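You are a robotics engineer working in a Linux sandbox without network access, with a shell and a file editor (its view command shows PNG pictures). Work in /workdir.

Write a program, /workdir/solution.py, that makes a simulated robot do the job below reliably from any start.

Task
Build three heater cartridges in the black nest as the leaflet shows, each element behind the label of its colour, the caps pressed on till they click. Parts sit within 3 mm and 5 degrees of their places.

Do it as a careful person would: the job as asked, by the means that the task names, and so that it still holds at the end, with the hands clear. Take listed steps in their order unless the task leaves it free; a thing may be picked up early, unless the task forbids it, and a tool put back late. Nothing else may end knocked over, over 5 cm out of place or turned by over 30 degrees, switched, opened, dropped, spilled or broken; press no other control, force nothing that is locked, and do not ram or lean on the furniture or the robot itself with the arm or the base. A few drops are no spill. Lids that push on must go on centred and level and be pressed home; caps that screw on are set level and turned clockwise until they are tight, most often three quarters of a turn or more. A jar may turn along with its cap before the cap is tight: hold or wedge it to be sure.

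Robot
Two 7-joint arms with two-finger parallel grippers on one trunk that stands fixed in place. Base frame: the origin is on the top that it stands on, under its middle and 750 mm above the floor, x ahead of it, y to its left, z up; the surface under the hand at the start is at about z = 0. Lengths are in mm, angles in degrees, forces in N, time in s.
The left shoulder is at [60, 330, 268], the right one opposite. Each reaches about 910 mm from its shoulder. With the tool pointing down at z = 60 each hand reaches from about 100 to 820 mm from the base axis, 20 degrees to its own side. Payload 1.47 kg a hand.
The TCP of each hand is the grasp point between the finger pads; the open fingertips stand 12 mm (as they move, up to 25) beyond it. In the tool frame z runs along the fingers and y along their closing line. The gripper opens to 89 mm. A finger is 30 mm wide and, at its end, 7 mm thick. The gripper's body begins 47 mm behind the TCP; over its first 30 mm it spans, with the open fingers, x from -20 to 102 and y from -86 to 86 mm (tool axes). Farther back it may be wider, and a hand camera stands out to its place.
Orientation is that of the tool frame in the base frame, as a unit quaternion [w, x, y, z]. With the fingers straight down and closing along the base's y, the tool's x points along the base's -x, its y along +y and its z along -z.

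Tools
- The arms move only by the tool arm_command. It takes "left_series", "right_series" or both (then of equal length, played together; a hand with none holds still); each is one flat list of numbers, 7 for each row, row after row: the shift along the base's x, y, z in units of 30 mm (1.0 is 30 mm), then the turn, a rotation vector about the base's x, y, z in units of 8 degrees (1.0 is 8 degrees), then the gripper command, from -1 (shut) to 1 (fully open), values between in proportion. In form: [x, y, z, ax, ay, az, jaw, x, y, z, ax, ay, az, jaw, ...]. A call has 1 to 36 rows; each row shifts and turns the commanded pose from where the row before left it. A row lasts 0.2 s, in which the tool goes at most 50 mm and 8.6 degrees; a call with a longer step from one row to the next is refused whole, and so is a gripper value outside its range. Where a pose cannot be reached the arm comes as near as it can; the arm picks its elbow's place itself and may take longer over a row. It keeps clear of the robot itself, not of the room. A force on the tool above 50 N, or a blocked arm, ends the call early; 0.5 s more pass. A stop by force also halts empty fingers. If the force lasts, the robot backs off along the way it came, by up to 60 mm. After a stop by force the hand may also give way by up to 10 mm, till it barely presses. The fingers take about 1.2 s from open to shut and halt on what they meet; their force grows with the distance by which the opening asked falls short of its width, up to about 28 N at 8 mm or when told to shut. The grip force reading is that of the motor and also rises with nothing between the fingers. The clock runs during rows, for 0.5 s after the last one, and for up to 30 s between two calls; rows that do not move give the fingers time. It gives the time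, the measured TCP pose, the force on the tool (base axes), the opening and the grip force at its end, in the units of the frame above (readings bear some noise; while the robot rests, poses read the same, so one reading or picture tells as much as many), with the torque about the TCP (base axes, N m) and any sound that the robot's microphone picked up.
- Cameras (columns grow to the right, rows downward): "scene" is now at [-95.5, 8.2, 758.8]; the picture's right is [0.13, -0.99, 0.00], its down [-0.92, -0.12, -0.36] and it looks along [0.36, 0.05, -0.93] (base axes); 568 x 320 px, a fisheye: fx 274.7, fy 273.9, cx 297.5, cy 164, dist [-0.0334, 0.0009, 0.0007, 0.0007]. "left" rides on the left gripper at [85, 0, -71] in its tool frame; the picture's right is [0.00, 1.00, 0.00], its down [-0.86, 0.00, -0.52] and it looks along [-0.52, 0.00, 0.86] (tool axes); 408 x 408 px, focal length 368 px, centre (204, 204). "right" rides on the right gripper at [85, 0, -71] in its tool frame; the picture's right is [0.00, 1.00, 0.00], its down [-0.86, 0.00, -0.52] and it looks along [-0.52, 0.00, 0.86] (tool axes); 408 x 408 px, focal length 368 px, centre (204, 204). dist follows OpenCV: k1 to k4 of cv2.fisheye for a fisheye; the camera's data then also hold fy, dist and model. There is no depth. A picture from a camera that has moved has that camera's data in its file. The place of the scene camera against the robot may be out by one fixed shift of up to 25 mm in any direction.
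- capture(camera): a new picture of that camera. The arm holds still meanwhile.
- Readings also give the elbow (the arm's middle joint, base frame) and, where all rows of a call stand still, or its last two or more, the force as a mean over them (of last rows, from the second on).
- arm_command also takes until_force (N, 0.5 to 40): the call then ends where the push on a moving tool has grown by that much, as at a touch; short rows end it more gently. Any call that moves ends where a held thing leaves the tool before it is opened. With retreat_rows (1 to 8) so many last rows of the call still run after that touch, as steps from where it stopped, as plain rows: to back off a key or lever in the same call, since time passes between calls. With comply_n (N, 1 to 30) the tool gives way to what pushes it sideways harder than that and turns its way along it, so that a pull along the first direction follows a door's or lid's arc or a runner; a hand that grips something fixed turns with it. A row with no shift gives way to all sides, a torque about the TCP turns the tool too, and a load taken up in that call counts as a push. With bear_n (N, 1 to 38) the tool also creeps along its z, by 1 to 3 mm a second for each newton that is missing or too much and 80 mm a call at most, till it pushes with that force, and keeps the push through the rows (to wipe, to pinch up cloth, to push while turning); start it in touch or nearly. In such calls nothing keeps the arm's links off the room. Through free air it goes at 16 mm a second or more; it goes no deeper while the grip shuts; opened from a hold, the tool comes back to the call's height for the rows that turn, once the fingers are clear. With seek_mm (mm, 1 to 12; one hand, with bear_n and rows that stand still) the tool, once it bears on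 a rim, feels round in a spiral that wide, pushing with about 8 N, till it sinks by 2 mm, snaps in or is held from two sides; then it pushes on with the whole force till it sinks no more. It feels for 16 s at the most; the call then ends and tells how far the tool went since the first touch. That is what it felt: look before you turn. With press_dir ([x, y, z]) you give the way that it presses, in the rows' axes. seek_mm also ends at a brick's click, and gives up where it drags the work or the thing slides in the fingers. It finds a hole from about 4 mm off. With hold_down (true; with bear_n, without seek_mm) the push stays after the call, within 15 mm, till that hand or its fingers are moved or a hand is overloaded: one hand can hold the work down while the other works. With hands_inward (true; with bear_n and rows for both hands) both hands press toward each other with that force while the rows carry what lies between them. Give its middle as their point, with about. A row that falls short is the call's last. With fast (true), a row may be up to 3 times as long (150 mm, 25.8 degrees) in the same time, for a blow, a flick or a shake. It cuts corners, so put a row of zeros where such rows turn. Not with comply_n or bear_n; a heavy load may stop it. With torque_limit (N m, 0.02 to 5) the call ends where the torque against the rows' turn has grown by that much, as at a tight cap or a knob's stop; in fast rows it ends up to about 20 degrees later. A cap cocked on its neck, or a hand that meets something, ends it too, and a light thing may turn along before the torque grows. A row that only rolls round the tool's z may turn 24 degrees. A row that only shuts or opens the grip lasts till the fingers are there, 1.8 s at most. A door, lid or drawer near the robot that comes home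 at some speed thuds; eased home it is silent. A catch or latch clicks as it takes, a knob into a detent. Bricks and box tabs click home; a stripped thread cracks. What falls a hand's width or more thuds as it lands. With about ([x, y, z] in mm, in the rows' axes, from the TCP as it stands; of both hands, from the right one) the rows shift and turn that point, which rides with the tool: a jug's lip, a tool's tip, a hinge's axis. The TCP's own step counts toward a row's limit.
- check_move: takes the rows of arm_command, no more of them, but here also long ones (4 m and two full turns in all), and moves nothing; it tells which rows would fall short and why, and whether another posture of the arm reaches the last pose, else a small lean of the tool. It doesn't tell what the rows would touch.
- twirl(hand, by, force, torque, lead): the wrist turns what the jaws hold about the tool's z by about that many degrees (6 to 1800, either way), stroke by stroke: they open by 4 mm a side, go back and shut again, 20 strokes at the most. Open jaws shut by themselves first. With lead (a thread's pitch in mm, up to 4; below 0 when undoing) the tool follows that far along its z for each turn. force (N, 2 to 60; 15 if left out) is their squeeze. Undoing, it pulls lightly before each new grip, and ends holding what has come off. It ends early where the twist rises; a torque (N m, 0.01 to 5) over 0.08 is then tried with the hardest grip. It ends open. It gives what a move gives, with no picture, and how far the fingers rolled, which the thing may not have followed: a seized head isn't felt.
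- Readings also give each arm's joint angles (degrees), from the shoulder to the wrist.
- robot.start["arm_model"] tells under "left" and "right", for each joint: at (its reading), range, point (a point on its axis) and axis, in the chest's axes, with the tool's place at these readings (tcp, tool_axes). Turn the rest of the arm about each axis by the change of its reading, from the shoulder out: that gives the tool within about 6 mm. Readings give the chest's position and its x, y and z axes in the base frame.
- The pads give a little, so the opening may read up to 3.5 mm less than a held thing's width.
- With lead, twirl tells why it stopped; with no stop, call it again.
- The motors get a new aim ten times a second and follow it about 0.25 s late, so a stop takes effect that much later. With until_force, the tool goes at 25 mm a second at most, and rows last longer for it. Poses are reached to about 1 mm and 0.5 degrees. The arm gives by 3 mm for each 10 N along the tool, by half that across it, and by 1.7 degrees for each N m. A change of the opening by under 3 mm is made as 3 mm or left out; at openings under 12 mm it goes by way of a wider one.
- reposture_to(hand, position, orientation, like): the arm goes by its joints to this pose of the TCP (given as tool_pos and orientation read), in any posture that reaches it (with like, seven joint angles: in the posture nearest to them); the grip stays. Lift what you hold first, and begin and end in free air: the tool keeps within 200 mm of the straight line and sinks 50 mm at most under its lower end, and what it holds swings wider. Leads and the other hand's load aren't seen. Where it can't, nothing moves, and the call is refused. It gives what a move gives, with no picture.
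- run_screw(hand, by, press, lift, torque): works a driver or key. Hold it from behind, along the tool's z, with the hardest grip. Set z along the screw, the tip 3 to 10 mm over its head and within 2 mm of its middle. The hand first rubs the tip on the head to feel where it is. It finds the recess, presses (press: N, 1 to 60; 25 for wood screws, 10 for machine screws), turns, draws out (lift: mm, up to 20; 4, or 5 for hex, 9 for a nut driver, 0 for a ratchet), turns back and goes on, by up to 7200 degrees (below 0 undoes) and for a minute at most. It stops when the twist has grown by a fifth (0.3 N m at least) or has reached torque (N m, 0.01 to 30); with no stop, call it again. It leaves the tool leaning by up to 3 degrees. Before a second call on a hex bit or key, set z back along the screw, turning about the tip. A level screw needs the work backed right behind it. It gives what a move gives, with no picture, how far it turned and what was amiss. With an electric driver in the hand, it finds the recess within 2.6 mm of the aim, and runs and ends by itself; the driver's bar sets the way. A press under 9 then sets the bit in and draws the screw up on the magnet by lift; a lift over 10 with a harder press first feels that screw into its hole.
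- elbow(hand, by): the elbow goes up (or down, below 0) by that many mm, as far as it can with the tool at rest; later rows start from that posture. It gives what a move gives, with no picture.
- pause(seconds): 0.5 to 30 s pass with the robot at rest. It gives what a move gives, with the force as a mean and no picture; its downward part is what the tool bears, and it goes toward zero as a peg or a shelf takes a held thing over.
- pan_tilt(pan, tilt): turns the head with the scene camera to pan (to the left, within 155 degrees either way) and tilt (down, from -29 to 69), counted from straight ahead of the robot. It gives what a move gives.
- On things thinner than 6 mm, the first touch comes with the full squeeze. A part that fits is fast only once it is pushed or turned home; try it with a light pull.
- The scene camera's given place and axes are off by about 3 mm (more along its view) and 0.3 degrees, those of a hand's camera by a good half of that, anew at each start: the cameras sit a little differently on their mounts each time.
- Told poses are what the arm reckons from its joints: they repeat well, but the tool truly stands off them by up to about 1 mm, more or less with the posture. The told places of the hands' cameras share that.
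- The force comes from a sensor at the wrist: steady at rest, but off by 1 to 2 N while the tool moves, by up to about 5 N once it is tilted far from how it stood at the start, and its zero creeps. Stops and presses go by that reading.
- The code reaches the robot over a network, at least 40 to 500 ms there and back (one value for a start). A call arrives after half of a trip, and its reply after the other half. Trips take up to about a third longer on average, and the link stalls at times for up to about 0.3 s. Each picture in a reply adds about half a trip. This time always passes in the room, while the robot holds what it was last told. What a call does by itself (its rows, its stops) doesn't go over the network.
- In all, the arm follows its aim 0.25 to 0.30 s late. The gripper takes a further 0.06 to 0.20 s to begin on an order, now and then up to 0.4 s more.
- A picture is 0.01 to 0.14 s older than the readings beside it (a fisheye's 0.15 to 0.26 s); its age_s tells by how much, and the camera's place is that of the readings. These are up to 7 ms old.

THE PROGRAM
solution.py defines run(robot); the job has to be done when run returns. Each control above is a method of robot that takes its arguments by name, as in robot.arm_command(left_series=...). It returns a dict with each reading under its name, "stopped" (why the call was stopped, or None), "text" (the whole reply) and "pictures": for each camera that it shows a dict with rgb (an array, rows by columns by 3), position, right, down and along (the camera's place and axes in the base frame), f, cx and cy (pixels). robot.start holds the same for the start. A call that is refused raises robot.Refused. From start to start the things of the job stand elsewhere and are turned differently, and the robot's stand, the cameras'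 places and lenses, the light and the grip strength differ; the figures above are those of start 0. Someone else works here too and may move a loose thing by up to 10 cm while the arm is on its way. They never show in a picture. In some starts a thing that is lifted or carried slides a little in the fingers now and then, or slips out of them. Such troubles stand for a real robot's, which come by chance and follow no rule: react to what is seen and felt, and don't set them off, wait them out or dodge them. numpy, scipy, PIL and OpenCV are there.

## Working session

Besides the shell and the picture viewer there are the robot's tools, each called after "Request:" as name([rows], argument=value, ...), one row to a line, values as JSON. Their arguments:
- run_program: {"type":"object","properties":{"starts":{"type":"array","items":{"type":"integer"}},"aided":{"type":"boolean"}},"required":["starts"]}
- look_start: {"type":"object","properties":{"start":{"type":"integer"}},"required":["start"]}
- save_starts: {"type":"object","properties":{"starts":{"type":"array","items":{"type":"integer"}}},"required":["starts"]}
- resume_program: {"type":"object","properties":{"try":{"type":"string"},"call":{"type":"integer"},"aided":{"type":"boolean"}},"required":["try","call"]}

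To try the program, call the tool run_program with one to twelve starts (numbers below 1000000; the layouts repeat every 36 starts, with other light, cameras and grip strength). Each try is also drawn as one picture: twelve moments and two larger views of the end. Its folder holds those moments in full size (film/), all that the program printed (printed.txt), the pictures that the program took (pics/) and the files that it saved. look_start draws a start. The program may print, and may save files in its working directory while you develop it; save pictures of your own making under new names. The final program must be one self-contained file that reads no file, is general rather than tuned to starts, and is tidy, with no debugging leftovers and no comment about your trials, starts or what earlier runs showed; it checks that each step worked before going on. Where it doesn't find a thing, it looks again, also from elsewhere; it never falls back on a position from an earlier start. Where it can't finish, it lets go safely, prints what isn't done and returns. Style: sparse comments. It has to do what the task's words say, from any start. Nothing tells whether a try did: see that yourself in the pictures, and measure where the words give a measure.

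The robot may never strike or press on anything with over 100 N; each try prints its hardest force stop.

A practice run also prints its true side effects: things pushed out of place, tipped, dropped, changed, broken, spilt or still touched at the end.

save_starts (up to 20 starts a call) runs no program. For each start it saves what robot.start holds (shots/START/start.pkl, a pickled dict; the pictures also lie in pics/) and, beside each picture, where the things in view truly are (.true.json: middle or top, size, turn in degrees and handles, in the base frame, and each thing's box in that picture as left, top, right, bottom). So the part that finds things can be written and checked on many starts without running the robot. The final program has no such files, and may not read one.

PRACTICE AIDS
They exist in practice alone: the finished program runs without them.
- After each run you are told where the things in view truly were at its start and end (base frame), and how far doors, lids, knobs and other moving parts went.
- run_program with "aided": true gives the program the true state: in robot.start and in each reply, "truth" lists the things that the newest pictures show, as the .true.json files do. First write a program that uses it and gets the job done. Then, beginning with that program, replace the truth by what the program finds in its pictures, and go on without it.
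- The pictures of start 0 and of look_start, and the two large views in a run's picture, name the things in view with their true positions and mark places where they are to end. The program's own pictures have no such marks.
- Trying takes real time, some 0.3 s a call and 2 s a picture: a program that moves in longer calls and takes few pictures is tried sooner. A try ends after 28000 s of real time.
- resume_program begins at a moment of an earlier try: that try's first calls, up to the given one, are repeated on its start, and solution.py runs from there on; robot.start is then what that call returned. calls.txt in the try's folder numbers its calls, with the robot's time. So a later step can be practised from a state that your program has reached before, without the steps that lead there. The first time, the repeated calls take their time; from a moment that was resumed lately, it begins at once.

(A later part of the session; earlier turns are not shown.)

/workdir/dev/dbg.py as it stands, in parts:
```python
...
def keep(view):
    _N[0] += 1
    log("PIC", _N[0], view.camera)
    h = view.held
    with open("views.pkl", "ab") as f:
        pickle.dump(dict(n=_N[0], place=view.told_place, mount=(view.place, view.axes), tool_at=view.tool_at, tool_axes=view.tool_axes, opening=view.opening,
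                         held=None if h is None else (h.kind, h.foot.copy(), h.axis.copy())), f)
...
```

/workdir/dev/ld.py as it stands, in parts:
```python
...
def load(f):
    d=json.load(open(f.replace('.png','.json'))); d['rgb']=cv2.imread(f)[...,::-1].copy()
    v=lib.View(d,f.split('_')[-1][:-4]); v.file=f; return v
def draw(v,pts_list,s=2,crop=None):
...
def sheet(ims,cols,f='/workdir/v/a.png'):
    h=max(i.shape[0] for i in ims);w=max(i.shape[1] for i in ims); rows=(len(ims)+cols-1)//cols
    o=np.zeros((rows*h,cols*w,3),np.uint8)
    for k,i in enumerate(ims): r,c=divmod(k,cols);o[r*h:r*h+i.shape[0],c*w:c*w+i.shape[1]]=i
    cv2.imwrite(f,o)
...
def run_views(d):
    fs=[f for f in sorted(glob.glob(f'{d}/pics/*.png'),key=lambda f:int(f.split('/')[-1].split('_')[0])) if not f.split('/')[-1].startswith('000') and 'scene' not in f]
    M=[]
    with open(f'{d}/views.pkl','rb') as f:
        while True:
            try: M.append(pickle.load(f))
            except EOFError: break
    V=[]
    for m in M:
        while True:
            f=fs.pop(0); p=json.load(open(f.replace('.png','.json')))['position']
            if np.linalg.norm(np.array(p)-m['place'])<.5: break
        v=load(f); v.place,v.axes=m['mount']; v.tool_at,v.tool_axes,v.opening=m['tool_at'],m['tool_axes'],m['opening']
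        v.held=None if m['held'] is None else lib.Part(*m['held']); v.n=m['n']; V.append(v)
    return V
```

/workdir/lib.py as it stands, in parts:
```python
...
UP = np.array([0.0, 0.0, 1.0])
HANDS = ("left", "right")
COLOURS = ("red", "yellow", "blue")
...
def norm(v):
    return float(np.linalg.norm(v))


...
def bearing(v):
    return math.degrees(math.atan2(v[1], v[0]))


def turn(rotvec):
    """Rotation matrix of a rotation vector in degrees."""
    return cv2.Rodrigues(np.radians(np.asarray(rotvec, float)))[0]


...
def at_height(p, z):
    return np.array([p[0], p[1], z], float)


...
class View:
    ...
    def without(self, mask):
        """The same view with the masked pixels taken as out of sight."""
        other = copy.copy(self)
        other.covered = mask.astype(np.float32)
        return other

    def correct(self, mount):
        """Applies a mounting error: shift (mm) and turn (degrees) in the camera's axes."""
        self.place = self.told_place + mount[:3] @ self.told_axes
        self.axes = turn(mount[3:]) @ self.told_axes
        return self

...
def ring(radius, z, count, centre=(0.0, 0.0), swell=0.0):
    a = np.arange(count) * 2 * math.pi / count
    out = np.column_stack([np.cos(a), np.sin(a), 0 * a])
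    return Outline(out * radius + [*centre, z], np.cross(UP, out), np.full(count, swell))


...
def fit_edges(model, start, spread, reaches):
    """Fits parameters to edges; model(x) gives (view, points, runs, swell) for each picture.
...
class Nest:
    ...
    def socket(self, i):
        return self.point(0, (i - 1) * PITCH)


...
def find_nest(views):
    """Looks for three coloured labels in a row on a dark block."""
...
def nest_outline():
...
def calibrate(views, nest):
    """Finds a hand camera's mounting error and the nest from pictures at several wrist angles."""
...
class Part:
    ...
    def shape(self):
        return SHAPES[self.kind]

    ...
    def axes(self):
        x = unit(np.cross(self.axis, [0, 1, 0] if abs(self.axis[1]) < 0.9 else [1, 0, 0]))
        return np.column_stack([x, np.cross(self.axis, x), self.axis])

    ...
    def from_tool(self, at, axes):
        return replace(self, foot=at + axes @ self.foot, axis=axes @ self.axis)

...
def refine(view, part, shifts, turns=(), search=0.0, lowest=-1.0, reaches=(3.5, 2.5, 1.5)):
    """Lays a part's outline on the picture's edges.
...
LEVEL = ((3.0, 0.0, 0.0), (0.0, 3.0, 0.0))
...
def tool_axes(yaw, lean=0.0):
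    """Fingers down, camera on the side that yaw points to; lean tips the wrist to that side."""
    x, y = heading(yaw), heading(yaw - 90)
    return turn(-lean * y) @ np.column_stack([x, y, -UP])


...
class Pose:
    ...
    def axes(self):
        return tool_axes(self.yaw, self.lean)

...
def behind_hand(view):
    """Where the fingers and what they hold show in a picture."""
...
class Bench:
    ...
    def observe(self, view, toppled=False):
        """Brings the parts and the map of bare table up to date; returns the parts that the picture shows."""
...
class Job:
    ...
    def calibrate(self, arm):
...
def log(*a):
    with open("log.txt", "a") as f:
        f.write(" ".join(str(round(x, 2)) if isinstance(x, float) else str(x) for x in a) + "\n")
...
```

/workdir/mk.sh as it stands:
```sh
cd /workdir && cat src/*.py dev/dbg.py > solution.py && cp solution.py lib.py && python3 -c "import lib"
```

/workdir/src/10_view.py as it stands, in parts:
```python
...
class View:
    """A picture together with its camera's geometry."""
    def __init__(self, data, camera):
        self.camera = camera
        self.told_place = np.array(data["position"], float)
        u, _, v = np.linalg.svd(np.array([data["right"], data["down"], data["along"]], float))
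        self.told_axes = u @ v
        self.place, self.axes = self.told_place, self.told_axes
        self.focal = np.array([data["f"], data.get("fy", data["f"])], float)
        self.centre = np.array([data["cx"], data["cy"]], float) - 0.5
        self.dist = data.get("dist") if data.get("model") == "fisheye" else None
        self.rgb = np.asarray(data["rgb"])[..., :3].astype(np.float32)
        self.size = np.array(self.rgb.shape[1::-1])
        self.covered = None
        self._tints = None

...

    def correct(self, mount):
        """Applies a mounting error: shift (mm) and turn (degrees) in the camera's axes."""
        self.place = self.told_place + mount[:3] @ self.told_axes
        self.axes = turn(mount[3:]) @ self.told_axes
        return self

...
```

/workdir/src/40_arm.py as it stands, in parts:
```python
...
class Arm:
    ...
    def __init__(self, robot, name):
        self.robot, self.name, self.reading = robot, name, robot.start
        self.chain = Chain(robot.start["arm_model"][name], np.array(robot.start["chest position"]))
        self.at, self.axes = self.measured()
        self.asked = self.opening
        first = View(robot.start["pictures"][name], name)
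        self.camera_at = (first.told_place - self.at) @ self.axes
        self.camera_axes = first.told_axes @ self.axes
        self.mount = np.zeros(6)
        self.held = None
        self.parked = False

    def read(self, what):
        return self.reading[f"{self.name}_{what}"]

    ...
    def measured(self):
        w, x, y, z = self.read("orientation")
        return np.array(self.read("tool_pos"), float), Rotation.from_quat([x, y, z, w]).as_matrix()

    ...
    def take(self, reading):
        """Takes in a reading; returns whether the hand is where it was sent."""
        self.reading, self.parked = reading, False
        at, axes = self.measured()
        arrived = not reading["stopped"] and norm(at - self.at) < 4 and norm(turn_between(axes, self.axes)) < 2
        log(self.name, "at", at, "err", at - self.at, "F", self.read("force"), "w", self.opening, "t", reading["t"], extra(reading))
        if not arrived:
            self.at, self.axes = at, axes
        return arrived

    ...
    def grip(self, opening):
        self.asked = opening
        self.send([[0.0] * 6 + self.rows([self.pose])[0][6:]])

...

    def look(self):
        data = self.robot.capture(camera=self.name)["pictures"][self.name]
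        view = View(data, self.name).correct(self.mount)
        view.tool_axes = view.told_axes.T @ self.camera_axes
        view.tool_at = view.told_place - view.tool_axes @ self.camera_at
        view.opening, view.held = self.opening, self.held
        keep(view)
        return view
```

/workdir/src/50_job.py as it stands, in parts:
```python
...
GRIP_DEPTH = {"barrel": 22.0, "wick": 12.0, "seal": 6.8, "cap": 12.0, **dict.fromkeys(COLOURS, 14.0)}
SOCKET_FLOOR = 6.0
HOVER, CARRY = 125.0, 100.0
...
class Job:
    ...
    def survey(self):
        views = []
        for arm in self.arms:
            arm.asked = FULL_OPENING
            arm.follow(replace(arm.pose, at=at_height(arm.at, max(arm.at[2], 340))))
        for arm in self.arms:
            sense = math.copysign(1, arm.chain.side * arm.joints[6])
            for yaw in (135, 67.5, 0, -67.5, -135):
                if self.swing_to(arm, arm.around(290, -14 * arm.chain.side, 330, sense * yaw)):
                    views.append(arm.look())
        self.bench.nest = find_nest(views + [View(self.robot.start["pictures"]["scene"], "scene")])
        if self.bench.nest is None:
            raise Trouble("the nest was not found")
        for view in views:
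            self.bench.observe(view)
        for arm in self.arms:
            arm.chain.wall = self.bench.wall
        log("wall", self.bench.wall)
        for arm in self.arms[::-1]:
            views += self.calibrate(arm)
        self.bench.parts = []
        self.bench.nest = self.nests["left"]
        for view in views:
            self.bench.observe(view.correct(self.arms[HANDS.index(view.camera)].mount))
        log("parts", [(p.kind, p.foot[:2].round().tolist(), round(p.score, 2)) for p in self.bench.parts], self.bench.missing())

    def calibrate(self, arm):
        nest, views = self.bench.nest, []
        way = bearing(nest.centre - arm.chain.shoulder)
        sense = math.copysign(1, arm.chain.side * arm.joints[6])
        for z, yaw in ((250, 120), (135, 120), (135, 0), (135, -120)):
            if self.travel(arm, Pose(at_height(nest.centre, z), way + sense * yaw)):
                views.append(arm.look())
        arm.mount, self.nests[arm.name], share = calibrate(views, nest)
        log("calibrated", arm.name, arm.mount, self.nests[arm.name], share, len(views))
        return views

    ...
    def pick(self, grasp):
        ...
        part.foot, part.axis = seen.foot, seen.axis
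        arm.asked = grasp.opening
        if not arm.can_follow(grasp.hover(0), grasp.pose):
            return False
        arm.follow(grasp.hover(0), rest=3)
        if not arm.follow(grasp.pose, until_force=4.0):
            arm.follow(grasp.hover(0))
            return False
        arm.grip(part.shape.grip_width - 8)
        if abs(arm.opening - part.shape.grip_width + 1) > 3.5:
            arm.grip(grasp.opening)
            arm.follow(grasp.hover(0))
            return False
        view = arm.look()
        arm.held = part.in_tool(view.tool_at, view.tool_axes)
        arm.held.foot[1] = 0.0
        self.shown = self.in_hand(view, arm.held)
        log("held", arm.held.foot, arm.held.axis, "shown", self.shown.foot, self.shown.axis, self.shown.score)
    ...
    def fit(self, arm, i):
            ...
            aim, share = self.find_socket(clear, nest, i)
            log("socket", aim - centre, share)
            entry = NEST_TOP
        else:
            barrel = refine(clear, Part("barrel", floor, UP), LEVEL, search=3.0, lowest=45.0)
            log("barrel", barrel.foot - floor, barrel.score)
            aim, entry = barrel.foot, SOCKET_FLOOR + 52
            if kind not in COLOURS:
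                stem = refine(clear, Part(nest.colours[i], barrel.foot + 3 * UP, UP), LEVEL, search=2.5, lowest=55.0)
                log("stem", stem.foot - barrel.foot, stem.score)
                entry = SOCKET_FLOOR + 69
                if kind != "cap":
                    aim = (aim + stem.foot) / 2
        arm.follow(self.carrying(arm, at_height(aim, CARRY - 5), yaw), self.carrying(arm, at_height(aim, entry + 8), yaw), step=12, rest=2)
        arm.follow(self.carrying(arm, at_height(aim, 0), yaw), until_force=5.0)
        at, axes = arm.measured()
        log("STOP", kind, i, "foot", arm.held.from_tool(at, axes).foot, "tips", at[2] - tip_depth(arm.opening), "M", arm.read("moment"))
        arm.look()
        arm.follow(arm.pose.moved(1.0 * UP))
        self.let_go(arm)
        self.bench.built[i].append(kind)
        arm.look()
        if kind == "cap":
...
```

```bash
cd /workdir && sed -i 's/^NEST_TOP, PITCH, SOCKET_R = .*/NEST_TOP, PITCH, SOCKET_R = 24.0, 62.0, 16.5/; s/^NEST_FRONT, NEST_BACK, NEST_HALF = .*/NEST_FRONT, NEST_BACK, NEST_HALF = -39.85, 27.7, 94.7/; s/^LABEL_X, LABEL_HALF = .*/LABEL_X, LABEL_HALF = -30.0, (7.2, 23.2)/' src/20_nest.py && sh mk.sh && cat > /tmp/e.py <<'E'
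import sys,time; sys.path.insert(0,'dev')
from ld import *
from lib import *
ims=[]
for s in (0,2,6,14):
    V=run_views(f'runs/010_start{s}')
    nest=lib.find_nest(V[:10])
    cal={h:lib.calibrate(cv,nest) for h,cv in (('right',V[10:14]),('left',V[14:18]))}
    for i,v in enumerate(V[18:],18):
        if v.held is not None and v.held.kind=='barrel' and v.tool_at[2]<85:
            m,n,_=cal[v.camera]; v.correct(m)
            p=v.held.from_tool(v.tool_at,v.tool_axes)
            k=np.argmin([norm((n.socket(k)-p.foot)[:2]) for k in range(3)])
            q=refine(v,p,LEVEL,lowest=2 if p.foot[2]>15 else 22)
            o=nest_outline(); R=turn([0,0,n.yaw]); P=n.centre+o.points@R.T; c=v.without(behind_hand(v))
            x,sh=fit_edges(lambda x:[(c,P+[x[0],x[1],0],o.runs@R.T,0.)],[0,0],[9,9],(3,2,1.5))
            d=(q.foot-n.socket(k)-[x[0],x[1],0])@v.tool_axes
            print(s,v.camera,k,'z',p.foot[2].round(1),'barrel-socket',d[:2],'nest shift',(np.r_[x,0]@v.tool_axes)[:2],round(sh,2),'inhand',((q.foot-p.foot)@v.tool_axes)[:2])
            ims.append(draw(v,[n.socket(k)+[x[0],x[1],0]+ring(16.5,0,24).points],3,(p.foot,60)))
sheet(ims,6)
E
python3 /tmp/e.py
```

```text
0 left 2 z 5.8 barrel-socket [-0.14 -0.28] nest shift [-0.15 -0.25] 0.92 inhand [-0.19 -0.02]
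0 left 1 z 23.1 barrel-socket [ 0.45 -0.13] nest shift [-0.23 -0.24] 0.79 inhand [0.27 0.03]
0 right 0 z 23.7 barrel-socket [2.21 1.72] nest shift [ 0.01 -0.24] 0.47 inhand [-0.09 -0.11]
2 left 2 z 22.9 barrel-socket [ 0.05 -0.65] nest shift [-0.32 -0.  ] 0.98 inhand [-0.26 -0.16]
2 left 1 z 23.1 barrel-socket [ 0.28 -0.72] nest shift [-0.18 -0.26] 0.94 inhand [-0.47 -0.07]
2 left 0 z 22.8 barrel-socket [-0.29 -1.06] nest shift [-0.29 -0.21] 0.85 inhand [-0.63 -0.2 ]
6 left 2 z 23.0 barrel-socket [-0.16 -1.  ] nest shift [ 0.3  -0.65] 0.9 inhand [ 0.12 -0.11]
6 left 1 z 22.7 barrel-socket [-0.27 -0.69] nest shift [ 0.2  -0.22] 0.83 inhand [ 0.36 -0.15]
6 left 0 z 5.6 barrel-socket [-0.18 -0.66] nest shift [ 0.23 -0.05] 0.85 inhand [ 0.48 -0.12]
14 right 0 z 22.5 barrel-socket [-1.7   0.05] nest shift [0.48 0.18] 0.98 inhand [ 0.63 -0.04]
14 left 2 z 23.3 barrel-socket [-0.7   1.87] nest shift [ 0.5  -0.26] 0.78 inhand [-0.06  0.12]
14 left 1 z 6.1 barrel-socket [0.05 0.43] nest shift [-0.35  0.25] 0.63 inhand [-0.9  0.1]
```

View /workdir/v/a.png

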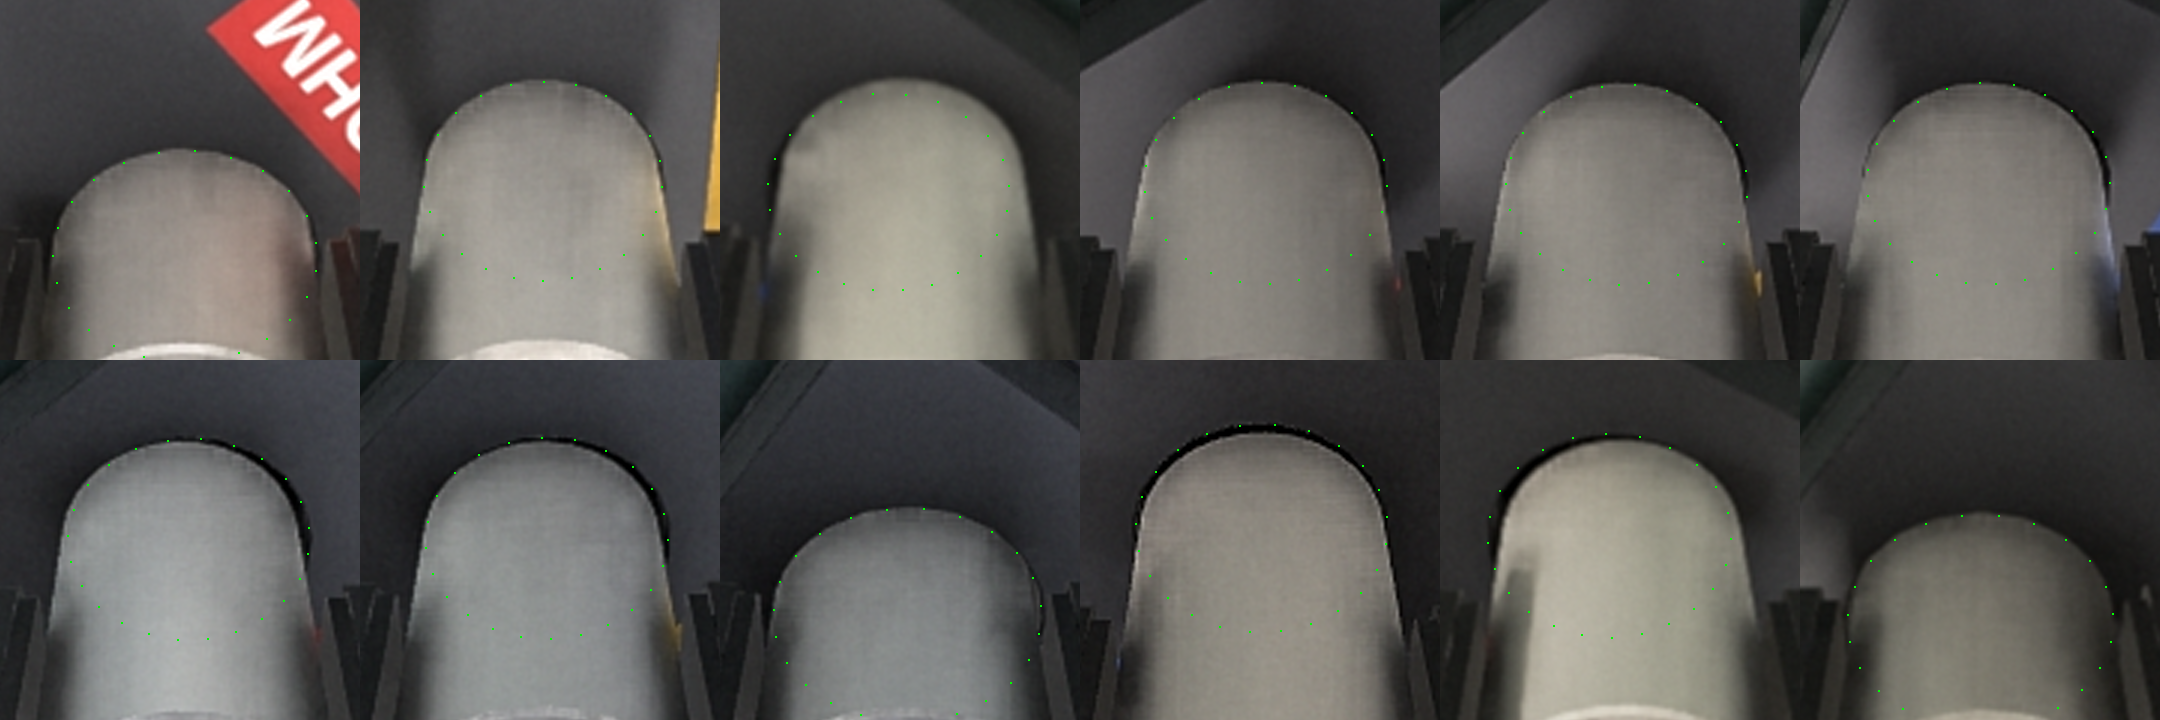

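```bash
cd /workdir && cat > /tmp/f.py <<'E'
import sys,time,re; sys.path.insert(0,'dev')
from ld import *
from lib import *
for s in (0,14):
    V={v.n:v for v in run_views(f'runs/010_start{s}')}
    last={}
    for l in open(f'runs/010_start{s}/log.txt'):
        m=re.match(r'(left|right) at \[(.*?)\]',l)
        if m: last[m[1]]=np.array(m[2].split(),float)
        m=re.match(r'PIC (\d+) (\w+)',l)
        if m and int(m[1]) in (1,3,5,6,8,10,12,14,21,22,26,27,31,32):
            v=V[int(m[1])]; print(s,m[1],m[2],last[m[2]],v.tool_at-last[m[2]],(v.tool_at-last[m[2]])@v.tool_axes, round(bearing(v.tool_axes[:,0])))
import pickle
for s in (0,14):
  d=pickle.load(open(f'shots/{s}/start.pkl','rb'))
  for h in ('left','right'):
    w,x,y,z=d[h+'_orientation']; A=Rotation.from_quat([x,y,z,w]).as_matrix(); p=d['pictures'][h]
    print(s,h,(np.array(p['position'])-d[h+'_tool_pos'])@A,(np.array([p['right'],p['down'],p['along']])@A).round(4).tolist())
E
python3 /tmp/f.py
```

```text
0 1 left [341.4 260.1 329.5] [0.17 0.06 0.16] [-0.18 -0.04 -0.16] -149
0 3 left [341.8 260.3 330.3] [0.56 0.57 0.02] [ 0.4  -0.69 -0.02] -14
0 5 left [341.7 260.  329.6] [-0.41  0.44  0.3 ] [ 0.59 -0.13 -0.3 ] 121
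0 6 right [ 341.6 -259.6  329.6] [ 0.19  0.58 -0.22] [0.14 0.59 0.22] 149
0 8 right [ 341.7 -259.4  329.6] [ 2.56 -0.16 -0.23] [2.44 0.78 0.23] 14
0 10 right [ 341.4 -259.6  330.3] [ 0.58 -1.23 -0.29] [ 0.76 -1.13  0.28] -121
0 12 right [300.9 -81.9 135.2] [ 1.53 -1.3  -0.52] [ 1.67 -1.11  0.52] -74
0 14 right [301.2 -81.8 134.8] [ 0.39  0.48 -0.41] [-0.26  0.56  0.41] 166
0 21 left [316.5   4.8 154.6] [ 0.22  0.08 -0.2 ] [-0.21 -0.12  0.2 ] -131
0 22 left [296.7 -18.1  60.6] [ 0.37  0.03 -0.  ] [-0.26 -0.26  0.  ] -131
0 26 left [296.1 -50.3 154.9] [0.48 0.51 0.16] [-0.5  -0.48 -0.17] -90
0 27 left [296.5 -79.6  77.9] [0.5  0.2  0.17] [-0.19 -0.5  -0.17] -90
0 31 right [ 277.1 -159.6  154.5] [ 2.3   0.36 -0.11] [2.03 1.14 0.11] 38
0 32 right [ 301.1 -141.5   78.1] [ 2.55  0.62 -0.2 ] [2.39 1.09 0.2 ] 38
14 1 left [341.2 259.9 329.6] [-0.34 -0.22  0.2 ] [ 0.41 -0.01 -0.2 ] -149
14 3 left [341.5 260.3 329.6] [-0.22 -1.34 -0.27] [0.12 1.35 0.27] -14
14 5 left [341.2 260.  330.2] [ 1.01 -0.33  0.18] [-0.8   0.69 -0.18] 121
14 6 right [ 341.2 -260.   329.9] [ 0.03 -0.96  0.31] [-0.52 -0.81 -0.31] 149
14 8 right [ 341.2 -260.3  329.9] [-2.48 -1.   -0.05] [-2.65  0.38  0.05] 14
14 10 right [ 341.3 -259.8  329.8] [-0.84  0.98  0.02] [-0.41  1.23 -0.02] -121
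14 12 right [301.3  24.7 135.2] [-2.42  0.54 -0.1 ] [-1.54  1.94  0.1 ] -64
14 14 right [301.2  25.2 135. ] [-0.02 -0.08 -0.14] [ 0.01 -0.08  0.14] 176
14 21 right [263.8 -46.7 154.2] [-3.29 -0.8   0.02] [-3.36  0.47 -0.01] 6
14 22 right [293.6 -43.2  77.1] [-2.47 -1.17 -0.42] [-2.57  0.93  0.43] 6
14 26 left [270.4  65.9 154. ] [ 0.45 -1.54 -0.27] [-0.35  1.57  0.26] 29
14 27 left [296.4  80.2  77.6] [ 0.52 -1.26 -0.24] [-0.15  1.35  0.24] 29
14 31 left [292.8 226.3 124.8] [-0.31 -1.14  0.36] [ 0.18  1.17 -0.36] -24
14 32 left [333.3 206.4  54.5] [-0.44 -1.05  0.04] [ 0.02  1.14 -0.04] -24
0 left [ 84.8    0.23 -69.7 ] [[-0.0001, 1.0, 0.0003], [-0.8563, 0.0001, -0.5164], [-0.5163, -0.0004, 0.8563]]
0 right [ 83.68  -0.26 -71.1 ] [[-0.0009, 1.0, 0.0004], [-0.8567, -0.0005, -0.5158], [-0.5158, -0.0008, 0.8567]]
14 left [ 86.1  -0.8 -69.1] [[0.0003, 1.0, -0.0005], [-0.8554, 0.0, -0.518], [-0.518, 0.0006, 0.8554]]
14 right [ 86.54  -0.4  -70.73] [[0.0001, 1.0, -0.0001], [-0.8554, 0.0001, -0.5181], [-0.5181, 0.0, 0.8554]]
```

```bash
cd /workdir && cat > /tmp/f.py <<'E'
import sys,time,re; sys.path.insert(0,'dev')
from ld import *
from lib import *
for s in (0,2,6,14):
    V={v.n:v for v in run_views(f'runs/010_start{s}')}
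    last={};D={'left':[],'right':[]}
    for l in open(f'runs/010_start{s}/log.txt'):
        m=re.match(r'(left|right) at \[(.*?)\] err \[(.*?)\]',l)
        if m: last[m[1]]=np.array(m[2].split(),float)
        m=re.match(r'PIC (\d+) (\w+)',l)
        if m:
            v=V[int(m[1])]; D[m[2]].append((v.told_place-last[m[2]],v.tool_axes,last[m[2]]))
    for h,d in D.items():
        A=np.vstack([np.hstack([R,np.eye(3)[:,:2]]) for _,R,_ in d]); b=np.concatenate([x for x,_,_ in d])
        x=np.linalg.lstsq(A,b,rcond=None)[0]; r=(b-A@x).reshape(-1,3)
        x9=np.linalg.lstsq(A[:27],b[:27],rcond=None)[0]
        print(s,h,len(d),x,x9,'rms',r.std(0),'max',abs(r).max(0))
        if s==14 and h=='left':
            for (a,R,p),e in list(zip(d,r))[::2]: print('   ',p,round(bearing(R[:,0])),e)
E
python3 /tmp/f.py
```

```text
0 left 38 [ 85.02  -0.03 -69.84   0.22   0.37] [ 85.02  -0.06 -69.82   0.24   0.39] rms [0.18 0.17 0.18] max [0.48 0.59 0.6 ]
0 right 14 [ 84.91  -0.08 -70.79   1.35  -0.17] [ 84.94  -0.1  -70.73   1.38  -0.14] rms [0.13 0.13 0.15] max [0.27 0.24 0.39]
2 left 42 [ 85.02   0.09 -69.93   0.5    0.29] [ 85.03   0.1  -69.87   0.42   0.33] rms [0.17 0.18 0.27] max [0.48 0.53 0.95]
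2 right 12 [ 85.15   0.08 -70.7    1.01  -0.72] [ 85.19   0.09 -70.71   1.03  -0.69] rms [0.18 0.25 0.11] max [0.39 0.46 0.19]
6 left 47 [ 85.2    0.04 -69.65   0.35   0.41] [ 85.18   0.02 -69.74   0.37   0.44] rms [0.14 0.15 0.17] max [0.27 0.31 0.4 ]
6 right 9 [ 85.29  -0.13 -70.51   1.25   0.06] [ 85.29  -0.13 -70.51   1.25   0.06] rms [0.11 0.12 0.18] max [0.27 0.25 0.28]
14 left 42 [ 85.99  -0.06 -69.06   0.04  -0.56] [ 86.02   0.   -69.09   0.06  -0.57] rms [0.18 0.2  0.2 ] max [0.38 0.76 0.4 ]
    [341.2 259.9 329.6] -149 [-0.09 -0.35  0.24]
    [341.5 260.3 329.6] -14 [ 0.03 -0.08 -0.24]
    [341.2 260.  330.2] 121 [ 0.27 -0.06  0.22]
    [300.8  25.3 134.8] 68 [ 0.07 -0.15 -0.04]
    [300.5  25.3 135.2] -172 [-0.08  0.14  0.36]
    [584.6 245.8  54. ] 66 [-0.14 -0.1   0.13]
    [296.4  80.2  77.6] 29 [ 0.22  0.01 -0.2 ]
    [ 89.9 232.6 120.2] -73 [ 0.2  -0.24 -0.15]
    [292.8 226.3 124.8] -24 [0.05 0.06 0.4 ]
    [278.   43.  154.7] -53 [ 0.06  0.17 -0.17]
    [296.3  19.3 124.6] -53 [0.16 0.16 0.17]
    [269.2 257.6  77.1] -19 [-0.02  0.09  0.07]
    [296.4  18.9  87. ] -53 [ 0.05 -0.09  0.14]
    [147.1 192.6 131.3] -58 [ 0.13 -0.25  0.23]
    [281.7 -19.4 177.3] -57 [ 0.09  0.76 -0.1 ]
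    [298.3 -43.7 124.8] -57 [ 0.25 -0.38  0.38]
    [212.2 245.5  76.8] -29 [ 0.04 -0.11 -0.14]
    [262.6 203.   76.9] -32 [ 0.19  0.01 -0.08]
    [296.6  81.6  87.1] -47 [-0.   -0.1  -0.21]
    [131.8  38.9 125.2] -29 [-0.28  0.21  0.04]
    [171.   69.8 125.4] -118 [-0.17  0.09 -0.08]
14 right 14 [ 85.25  -0.05 -70.6   -1.33  -0.52] [ 85.27  -0.05 -70.69  -1.32  -0.51] rms [0.31 0.23 0.22] max [0.71 0.73 0.44]
```

```bash
cd /workdir && python3 - <<'E'
s=open('src/10_view.py').read()
s=s.replace('''    def correct(self, mount):
        """Applies a mounting error: shift (mm) and turn (degrees) in the camera's axes."""
        self.place = self.told_place + mount[:3] @ self.told_axes
''','''    def correct(self, mount):
        """Applies a mounting error: shift (mm) and turn (degrees) in the camera's axes."""
        self.place = self.told_place - self.drift + mount[:3] @ self.told_axes
''')
s=s.replace("        self.place, self.axes = self.told_place, self.told_axes\n","        self.place, self.axes, self.drift = self.told_place, self.told_axes, np.zeros(3)\n")
open('src/10_view.py','w').write(s)
s=open('src/40_arm.py').read()
a=s.index('    def look(self)')
s=s[:a]+'''    def look(self):
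        view = View(self.robot.capture(camera=self.name)["pictures"][self.name], self.name)
        view.opening, view.held, view.read_pose = self.opening, self.held, self.measured()
        keep(self.locate(view))
        return self.locate(view)

    def locate(self, view):
        view.drift = self.drift
        view.tool_axes = view.told_axes.T @ self.camera_axes
        view.tool_at = view.told_place - self.drift - view.tool_axes @ self.camera_at
        return view.correct(self.mount)

    def match_camera(self, views):
        """Finds how the camera's told poses lie against the hand's, from pictures at several wrist angles."""
        self.camera_axes = Rotation.from_matrix([v.told_axes @ v.read_pose[1] for v in views]).mean().as_matrix()
        slopes = np.vstack([np.hstack([v.told_axes.T @ self.camera_axes, np.eye(3)[:, :2]]) for v in views])
        x = np.linalg.lstsq(slopes, np.concatenate([v.told_place - v.read_pose[0] for v in views]), rcond=None)[0]
        self.camera_at, self.drift = x[:3], at_height(x[3:], 0)
        for view in views:
            self.locate(view)


'''
s=s.replace("        self.mount = np.zeros(6)\n","        self.mount, self.drift = np.zeros(6), np.zeros(3)\n")
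s=s.replace('"w", self.opening, "t"','"w", self.opening, self.read("grip_force"), "t"')
open('src/40_arm.py','w').write(s)
s=open('src/50_job.py').read()
s=s.replace("views += self.calibrate(arm)","views += self.calibrate(arm, [view for view in views if view.camera == arm.name])")
s=s.replace("def calibrate(self, arm):","def calibrate(self, arm, earlier):")
s=s.replace("        arm.mount, self.nests","        arm.match_camera(earlier + views)\n        arm.mount, self.nests")
s=s.replace("self.bench.observe(view.correct(self.arms[HANDS.index(view.camera)].mount))","self.bench.observe(self.arms[HANDS.index(view.camera)].locate(view))")
s=s.replace('''        arm.grip(part.shape.grip_width - 8)
        if abs(arm.opening - part.shape.grip_width + 1) > 3.5:''','''        arm.grip(part.shape.grip_width - SQUEEZE[part.kind])
        if not arm.asked + 0.3 < arm.opening < part.shape.grip_width + 2.5:''')
s=s.replace("SOCKET_FLOOR = 6.0","SQUEEZE = {\"barrel\": 8.0, \"wick\": 5.0, \"seal\": 5.0, \"cap\": 8.0, **dict.fromkeys(COLOURS, 8.0)}\nSOCKET_FLOOR = 6.0")
s=s.replace("barrel.foot + 3 * UP","barrel.foot + 4 * UP").replace("SOCKET_FLOOR + 69","SOCKET_FLOOR + 70")
s=s.replace("at_height(aim, 0), yaw), until_force=5.0)","at_height(aim, 0), yaw), until_force=10.0 if kind in ('barrel','cap') else 5.0)")
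open('src/50_job.py','w').write(s)
s=open('dev/dbg.py').read()
s=s.replace("mount=(view.place, view.axes),","mount=(view.place, view.axes), drift=view.drift, read_pose=view.read_pose,")
open('dev/dbg.py','w').write(s)
s=open('dev/ld.py').read()
s=s.replace("v.n=m['n'];","v.n=m['n']; v.drift=m.get('drift',np.zeros(3)); v.read_pose=m.get('read_pose');")
open('dev/ld.py','w').write(s)
E
sh mk.sh
```

```text
(no output)
```

Request:
run_program(starts=[0,7,28,33], aided=true)

```text
start 0: the program ran to its end; ended at 476 s after 345 calls; force stops 0; side effects: none; picture: runs/011_start0/film.png
truly, at the start (base frame, mm): cartridge barrel middle [225.0, 56.0, 26.0], turned -167.0 degrees; red heater element middle [360.0, 68.0, 33.0], turned -92.0 degrees; wick tube middle [170.0, 29.0, 20.0], turned 40.0 degrees; silicone seal middle [195.0, -132.0, 4.0], turned 59.0 degrees; cartridge barrel middle [424.0, 140.0, 26.0], turned 142.0 degrees; yellow heater element middle [277.0, 219.0, 33.0], turned -115.0 degrees; wick tube middle [445.0, 14.0, 20.0], turned -176.0 degrees; silicone seal middle [390.0, -11.0, 4.0], turned 133.0 degrees; cartridge barrel middle [389.0, -255.0, 26.0], turned -82.0 degrees; blue heater element middle [152.0, 121.0, 33.0], turned 10.0 degrees; wick tube middle [47.0, -199.0, 20.0], turned 178.0 degrees; silicone seal middle [367.0, -106.0, 4.0], turned -11.0 degrees; end cap middle [208.0, -295.0, 8.0], turned -76.0 degrees; end cap middle [310.0, -435.0, 8.0], turned -69.0 degrees; end cap middle [366.0, -351.0, 8.0], turned -162.0 degrees; leaflet middle [618.0, -71.0, 133.0], turned -87.0 degrees
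truly, at the end (base frame, mm): cartridge barrel middle [297.0, -18.0, 32.0], turned -163.0 degrees; red heater element middle [297.0, -17.0, 43.0], turned -99.0 degrees; wick tube middle [297.0, -17.0, 35.0], turned 53.0 degrees; silicone seal middle [298.0, -142.0, 59.0], turned 42.0 degrees; cartridge barrel middle [297.0, -81.0, 32.0], turned 111.0 degrees; yellow heater element middle [297.0, -81.0, 43.0], turned -141.0 degrees; wick tube middle [296.0, -81.0, 35.0], turned 159.0 degrees; silicone seal middle [297.0, -81.0, 59.0], turned 127.0 degrees; cartridge barrel middle [297.0, -142.0, 32.0], turned -62.0 degrees; blue heater element middle [298.0, -142.0, 43.0], turned 10.0 degrees; silicone seal middle [297.0, -17.0, 59.0], turned 22.0 degrees; end cap middle [297.0, -18.0, 59.0], turned -36.0 degrees; end cap middle [297.0, -142.0, 59.0], turned -8.0 degrees; end cap middle [297.0, -81.0, 60.0], turned -112.0 degrees

start 7: the program ran to its end; ended at 493 s after 348 calls; force stops 0; side effects: none; picture: runs/011_start7/film.png
truly, at the start (base frame, mm): cartridge barrel middle [271.0, 193.0, 26.0], turned -155.0 degrees; red heater element middle [302.0, 252.0, 33.0], turned -89.0 degrees; wick tube middle [205.0, -24.0, 20.0], turned -7.0 degrees; silicone seal middle [390.0, 27.0, 4.0], turned -107.0 degrees; cartridge barrel middle [379.0, 182.0, 26.0], turned -74.0 degrees; yellow heater element middle [462.0, 312.0, 33.0], turned -37.0 degrees; wick tube middle [392.0, -156.0, 20.0], turned 48.0 degrees; silicone seal middle [48.0, -230.0, 4.0], turned -100.0 degrees; cartridge barrel middle [192.0, 68.0, 26.0], turned -66.0 degrees; blue heater element middle [84.0, 210.0, 33.0], turned -50.0 degrees; wick tube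 middle [248.0, -142.0, 20.0], turned -68.0 degrees; silicone seal middle [408.0, -62.0, 4.0], turned 150.0 degrees; end cap middle [264.0, -224.0, 8.0], turned -101.0 degrees; end cap middle [399.0, -229.0, 8.0], turned 39.0 degrees; end cap middle [298.0, -310.0, 8.0], turned -98.0 degrees; leaflet middle [556.0, 43.0, 133.0], turned -89.0 degrees
truly, at the end (base frame, mm): cartridge barrel middle [297.0, 83.0, 32.0], turned -168.0 degrees; red heater element middle [297.0, 83.0, 43.0], turned -119.0 degrees; wick tube middle [297.0, 83.0, 35.0], turned -17.0 degrees; silicone seal middle [296.0, -42.0, 59.0], turned -106.0 degrees; cartridge barrel middle [297.0, -42.0, 32.0], turned -94.0 degrees; cartridge barrel middle [298.0, 20.0, 32.0], turned -56.0 degrees; blue heater element middle [296.0, -41.0, 43.0], turned -31.0 degrees; wick tube middle [296.0, -41.0, 35.0], turned -62.0 degrees; silicone seal middle [297.0, 21.0, 59.0], turned 154.0 degrees; end cap middle [297.0, -42.0, 59.0], turned -79.0 degrees; end cap middle [297.0, 83.0, 60.0], turned 82.0 degrees; end cap middle [297.0, 20.0, 60.0], turned -47.0 degrees; stock carton middle [647.0, -500.0, 50.0], turned -87.0 degrees

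start 28: the program ran to its end; ended at 24 s after 13 calls; force stops 0; side effects: none; picture: runs/011_start28/film.png
truly, at the start (base frame, mm): cartridge barrel middle [109.0, 69.0, 26.0], turned 164.0 degrees; red heater element middle [173.0, 230.0, 33.0], turned 177.0 degrees; wick tube middle [109.0, -253.0, 20.0], turned -55.0 degrees; silicone seal middle [210.0, -143.0, 4.0], turned -164.0 degrees; cartridge barrel middle [348.0, 213.0, 26.0], turned -9.0 degrees; yellow heater element middle [221.0, 354.0, 33.0], turned -50.0 degrees; wick tube middle [374.0, 85.0, 20.0], turned 14.0 degrees; silicone seal middle [192.0, -203.0, 4.0], turned 5.0 degrees; cartridge barrel middle [326.0, -31.0, 26.0], turned 180.0 degrees; blue heater element middle [239.0, 269.0, 33.0], turned -95.0 degrees; silicone seal middle [387.0, -195.0, 4.0], turned -70.0 degrees; end cap middle [248.0, -217.0, 8.0], turned -125.0 degrees; end cap middle [330.0, -209.0, 8.0], turned -76.0 degrees; end cap middle [236.0, -304.0, 8.0], turned -98.0 degrees; stock carton middle [597.0, -500.0, 50.0], turned -87.0 degrees; leaflet middle [565.0, -7.0, 133.0], turned -88.0 degrees
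truly, at the end (base frame, mm): cartridge barrel middle [109.0, 69.0, 26.0], turned 164.0 degrees; red heater element middle [173.0, 230.0, 33.0], turned 177.0 degrees; wick tube middle [109.0, -253.0, 20.0], turned -55.0 degrees; silicone seal middle [210.0, -143.0, 4.0], turned -164.0 degrees; cartridge barrel middle [348.0, 213.0, 26.0], turned -9.0 degrees; wick tube middle [374.0, 85.0, 20.0], turned 14.0 degrees; silicone seal middle [192.0, -203.0, 4.0], turned 5.0 degrees; cartridge barrel middle [326.0, -31.0, 26.0], turned 180.0 degrees; blue heater element middle [239.0, 269.0, 33.0], turned -95.0 degrees; silicone seal middle [387.0, -195.0, 4.0], turned -70.0 degrees; end cap middle [248.0, -217.0, 8.0], turned -125.0 degrees; end cap middle [330.0, -209.0, 8.0], turned -76.0 degrees; end cap middle [236.0, -304.0, 8.0], turned -98.0 degrees; stock carton middle [597.0, -500.0, 50.0], turned -87.0 degrees; leaflet middle [565.0, -7.0, 133.0], turned -88.0 degrees
view for view in views if view.camera == arm.name])
             ~~~~~~~~~~~~~~^^^^^^^^^^^^^^^^^^^^^^^^^^^^^^^^^^^^^^^^^^^^^^^^^^^^^^^^^^
  File "solution.py", line 1032, in calibrate
    arm.match_camera(earlier + views)
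    ~~~~~~~~~~~~~~~~^^^^^^^^^^^^^^^^^
  File "solution.py", line 899, in match_camera
    self.camera_axes = Rotation.from_matrix([v.told_axes @ v.read_pose[1] for v in views]).mean().as_matrix()
                       ~~~~~~~~~~~~~~~~~~~~^^^^^^^^^^^^^^^^^^^^^^^^^^^^^^^^^^^^^^^^^^^^^^^
  File "scipy/spatial/transform/_rotation.pyx", line 1128, in scipy.spatial.transform._rotation.Rotation.from_matrix
ValueError: Expected `matrix` to have shape (3, 3) or (N, 3, 3), got (0,)

start 33: the program ran to its end; ended at 332 s after 188 calls; force stops 0; side effects: none; picture: runs/011_start33/film.png
truly, at the start (base frame, mm): cartridge barrel middle [390.0, 101.0, 26.0], turned -126.0 degrees; red heater element middle [327.0, 380.0, 33.0], turned -105.0 degrees; wick tube middle [202.0, 239.0, 20.0], turned -8.0 degrees; silicone seal middle [427.0, -55.0, 4.0], turned 78.0 degrees; cartridge barrel middle [471.0, 198.0, 26.0], turned 4.0 degrees; yellow heater element middle [347.0, 277.0, 33.0], turned -109.0 degrees; wick tube middle [343.0, -247.0, 20.0], turned 69.0 degrees; silicone seal middle [139.0, -280.0, 4.0], turned -16.0 degrees; cartridge barrel middle [242.0, -16.0, 26.0], turned 151.0 degrees; blue heater element middle [289.0, 308.0, 33.0], turned 17.0 degrees; wick tube middle [214.0, 106.0, 20.0], turned -42.0 degrees; silicone seal middle [421.0, 27.0, 4.0], turned -45.0 degrees; end cap middle [94.0, -157.0, 8.0], turned -83.0 degrees; end cap middle [233.0, -108.0, 8.0], turned -113.0 degrees; end cap middle [403.0, -217.0, 8.0], turned -96.0 degrees; leaflet middle [621.0, 36.0, 133.0], turned -89.0 degrees
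truly, at the end (base frame, mm): cartridge barrel middle [297.0, 182.0, 32.0], turned -123.0 degrees; wick tube middle [145.0, 167.0, 20.0], turned -8.0 degrees; cartridge barrel middle [296.0, 58.0, 32.0], turned -26.0 degrees; silicone seal middle [139.0, -280.0, 4.0], turned -16.0 degrees; cartridge barrel middle [296.0, 120.0, 32.0], turned 173.0 degrees; end cap middle [94.0, -157.0, 8.0], turned -83.0 degrees; end cap middle [233.0, -108.0, 8.0], turned -113.0 degrees; end cap middle [403.0, -217.0, 8.0], turned -96.0 degrees; stock carton middle [647.0, -400.0, 50.0], turned -87.0 degrees
Not done: no way to take ('wick',)
```

```bash
cd /workdir; for s in 0 7; do echo == $s; grep -E "^(STOP|aside|no route|refused|check|real|TOUCH|PRESS)|sound|click" runs/011_start$s/log.txt | cut -c1-200| sed 's/stopped in row.*TOUCH.*got//' ; done; echo; head -12 runs/011_start28/log.txt | cut -c1-250; grep -A12 "^pick wick" runs/011_start0/log.txt | grep " at " | sed -n 3,5p;  grep -A12 "^pick seal" runs/011_start0/log.txt | grep " at " | sed -n 3,5p
```

```text
== 0
STOP barrel 2 foot [296.67 -18.72   5.55] tips 35.31 M [0.03, 0.05, -0.01]
STOP barrel 1 foot [296.26 -80.67  22.17] tips 51.91 M [0.0, 0.04, -0.01]
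STOP barrel 0 foot [ 297.39 -142.2    22.54] tips 52.39 M [0.02, 0.08, 0.01]
STOP blue 0 foot [ 296.74 -143.01    9.99] tips 61.81 M [0.08, 0.1, -0.02]
STOP yellow 1 foot [297.21 -80.66   9.84] tips 61.98 M [0.02, 0.06, -0.02]
STOP red 2 foot [295.78 -18.14   9.89] tips 62.48 M [0.03, 0.0, -0.01]
STOP wick 2 foot [295.36 -17.45  30.18] tips 58.12 M [0.05, 0.04, -0.01]
STOP wick 1 foot [295.89 -79.38  72.9 ] tips 101.14 M [0.04, 0.06, -0.01]
aside Pose(at=array([143.53, -73.11,   0.  ]), yaw=72.0, lean=0.0) 22.34
STOP wick 0 foot [ 298.14 -141.17   29.91] tips 58.12 M [0.12, 0.02, 0.01]
STOP seal 0 foot [ 298.25 -141.67   56.25] tips 58.02 M [0.05, 0.05, 0.02]
STOP seal 1 foot [297.2  -79.5   73.18] tips 74.92 M [0.11, 0.03, 0.0]
STOP seal 2 foot [296.31 -17.61  57.19] tips 58.31 M [0.04, -0.01, 0.01]
STOP cap 0 foot [ 297.18 -141.54   51.28] tips 54.9 M [0.06, 0.02, 0.0]
TOUCH cap 66.5
PRESS cap 66.8 [-0.5, -0.3, 1.2]
PRESS cap 66.7 [-0.4, -0.3, 1.1]
PRESS cap 66.8 [-0.4, -0.7, 0.3]
STOP cap 1 foot [297.4  -79.5   52.26] tips 56.0 M [0.1, 0.01, 0.0]
TOUCH cap 68.0
PRESS cap 67.9 [0.1, 0.1, 0.9]
PRESS cap 67.9 [-0.1, -0.2, 1.7]
PRESS cap 67.9 [-0.1, 0.1, 2.2]
aside Pose(at=array([ 297.76, -296.5 ,    0.  ]), yaw=8.0, lean=0.0) 20.99
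STOP cap 2 foot [297.09 -18.01  51.19] tips 55.5 M [0.22, -0.03, 0.0]
TOUCH cap 66.6
PRESS cap 66.6 [-0.3, -1.4, 0.7]
PRESS cap 66.7 [-0.8, -1.2, 1.6]
PRESS cap 66.7 [-0.5, -1.3, 1.0]
real 1377.86
== 7
STOP barrel 2 foot [297.38  81.22   5.6 ] tips 35.27 M [0.13, 0.09, -0.01]
STOP barrel 1 foot [296.99  19.27   5.94] tips 35.91 M [0.09, 0.05, 0.0]
STOP barrel 0 foot [297.12 -42.65  22.49] tips 52.87 M [0.04, 0.05, 0.0]
STOP red 2 foot [296.84  81.36   9.87] tips 61.98 M [0.04, 0.07, 0.01]
STOP yellow 1 foot [297.1   20.19   9.9 ] tips 62.48 M [0.11, 0.08, 0.01]
aside Pose(at=array([134.16, 101.75,   0.  ]), yaw=-72.0, lean=0.0) 21.48
STOP blue 0 foot [297.19 -42.26  10.26] tips 62.68 M [0.15, 0.09, 0.01]
STOP wick 0 foot [296.66 -42.37  28.82] tips 57.13 M [0.05, 0.01, -0.01]
STOP wick 1 foot [295.51  19.34  71.12] tips 98.94 M [0.03, -0.02, -0.01]
STOP wick 2 foot [296.25  82.45  29.34] tips 56.93 M [0.04, -0.03, -0.01]
STOP seal 0 foot [296.65 -41.82  55.79] tips 57.21 M [0.07, -0.01, -0.01]
STOP seal 1 foot [296.21  19.44  55.7 ] tips 57.23 M [0.01, -0.05, 0.0]
aside Pose(at=array([ 134.16, -101.75,    0.  ]), yaw=72.0, lean=0.0) 22.15
STOP seal 2 foot [296.39  83.11  55.35] tips 56.93 M [0.07, -0.07, 0.0]
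STOP cap 0 foot [297.48 -41.33  51.06] tips 55.09 M [0.09, -0.06, -0.01]
TOUCH cap 66.0
PRESS cap 66.0 [-0.7, -0.4, 0.8]
PRESS cap 65.9 [-0.8, -1.0, 1.8]
PRESS cap 65.9 [-0.3, -0.6, 1.4]
STOP cap 1 foot [296.    18.76  51.88] tips 55.95 M [0.13, -0.1, -0.01]
TOUCH cap 66.7
PRESS cap 66.7 [-0.2, -0.4, 1.7]
PRESS cap 66.7 [-0.4, -0.8, 2.1]
PRESS cap 66.7 [-1.2, -0.4, 2.0]
STOP cap 2 foot [296.75  83.12  51.73] tips 55.89 M [0.11, -0.12, -0.01]
TOUCH cap 66.6
PRESS cap 66.6 [-0.6, -0.8, 1.1]
PRESS cap 66.6 [-0.6, -0.6, 1.3]
PRESS cap 66.6 [-0.6, -0.6, 0.9]
real 1453.46

left at [361.4 149.3 340. ] err [-0.3 -0.1  0. ] F [-0.1, -0.1, -0.1] w 88.8 0.1 t 1.0 
right at [ 549.6 -330.1  340.3] err [0.  0.4 0.3] F [0.6, 0.4, -0.3] w 88.8 0.1 t 3.5 
swing [  14.  -37.   -0.  133.    0.   84. -135.] [ 2. -0. -1.  0. -1.  0.  1.]
left at [340.6 259.9 329.5] err [-0.69 -0.04 -0.5 ] F [0.1, -0.1, -0.1] w 88.8 0.0 t 5.7 
PIC 1 left
swing [ 14. -37.  -0. 133.   0.  84. -68.] [ 0.  0. -0. -0. -0.  0.  0.]
left at [341.6 259.9 329.7] err [ 0.31 -0.04 -0.3 ] F [0.3, -0.1, 0.0] w 88.8 0.2 t 9.2 
PIC 2 left
swing [ 14. -37.  -0. 133.   0.  84.  -0.] [-1.  0.  1. -0.  0.  0.  0.]
left at [341.4 260.  329.4] err [ 0.11  0.06 -0.6 ] F [0.1, -0.2, -0.3] w 88.8 0.1 t 12.5 
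PIC 3 left
swing [ 14. -37.  -0. 133.   0.  84.  67.] [-2.  0.  1. -0.  1.  0. -1.]
left at [169.9  29.4  53.1] err [0.4  0.2  0.04] F [0.4, -0.3, 0.2] w 42.9 0.0 t 199.5 
left at [169.9  29.4  53.2] err [0.4  0.2  0.14] F [0.5, -0.2, 0.5] w 20.9 3.2 t 200.7 
left at [169.2  29.6 153.3] err [-0.3   0.4   0.24] F [0.6, -0.5, 0.0] w 20.9 3.2 t 202.7 
right at [ 195.6 -132.6   26.5] err [-0.19 -0.48  0.24] F [0.0, -0.5, 0.2] w 43.2 0.0 t 291.2 
right at [ 195.7 -132.5   26.6] err [-0.09 -0.38  0.34] F [-0.1, 0.0, 0.3] w 23.5 9.9 t 293.2 
right at [ 195.7 -132.3  126.6] err [-0.09 -0.18  0.34] F [0.3, 0.0, -0.4] w 23.5 9.6 t 295.2 
```

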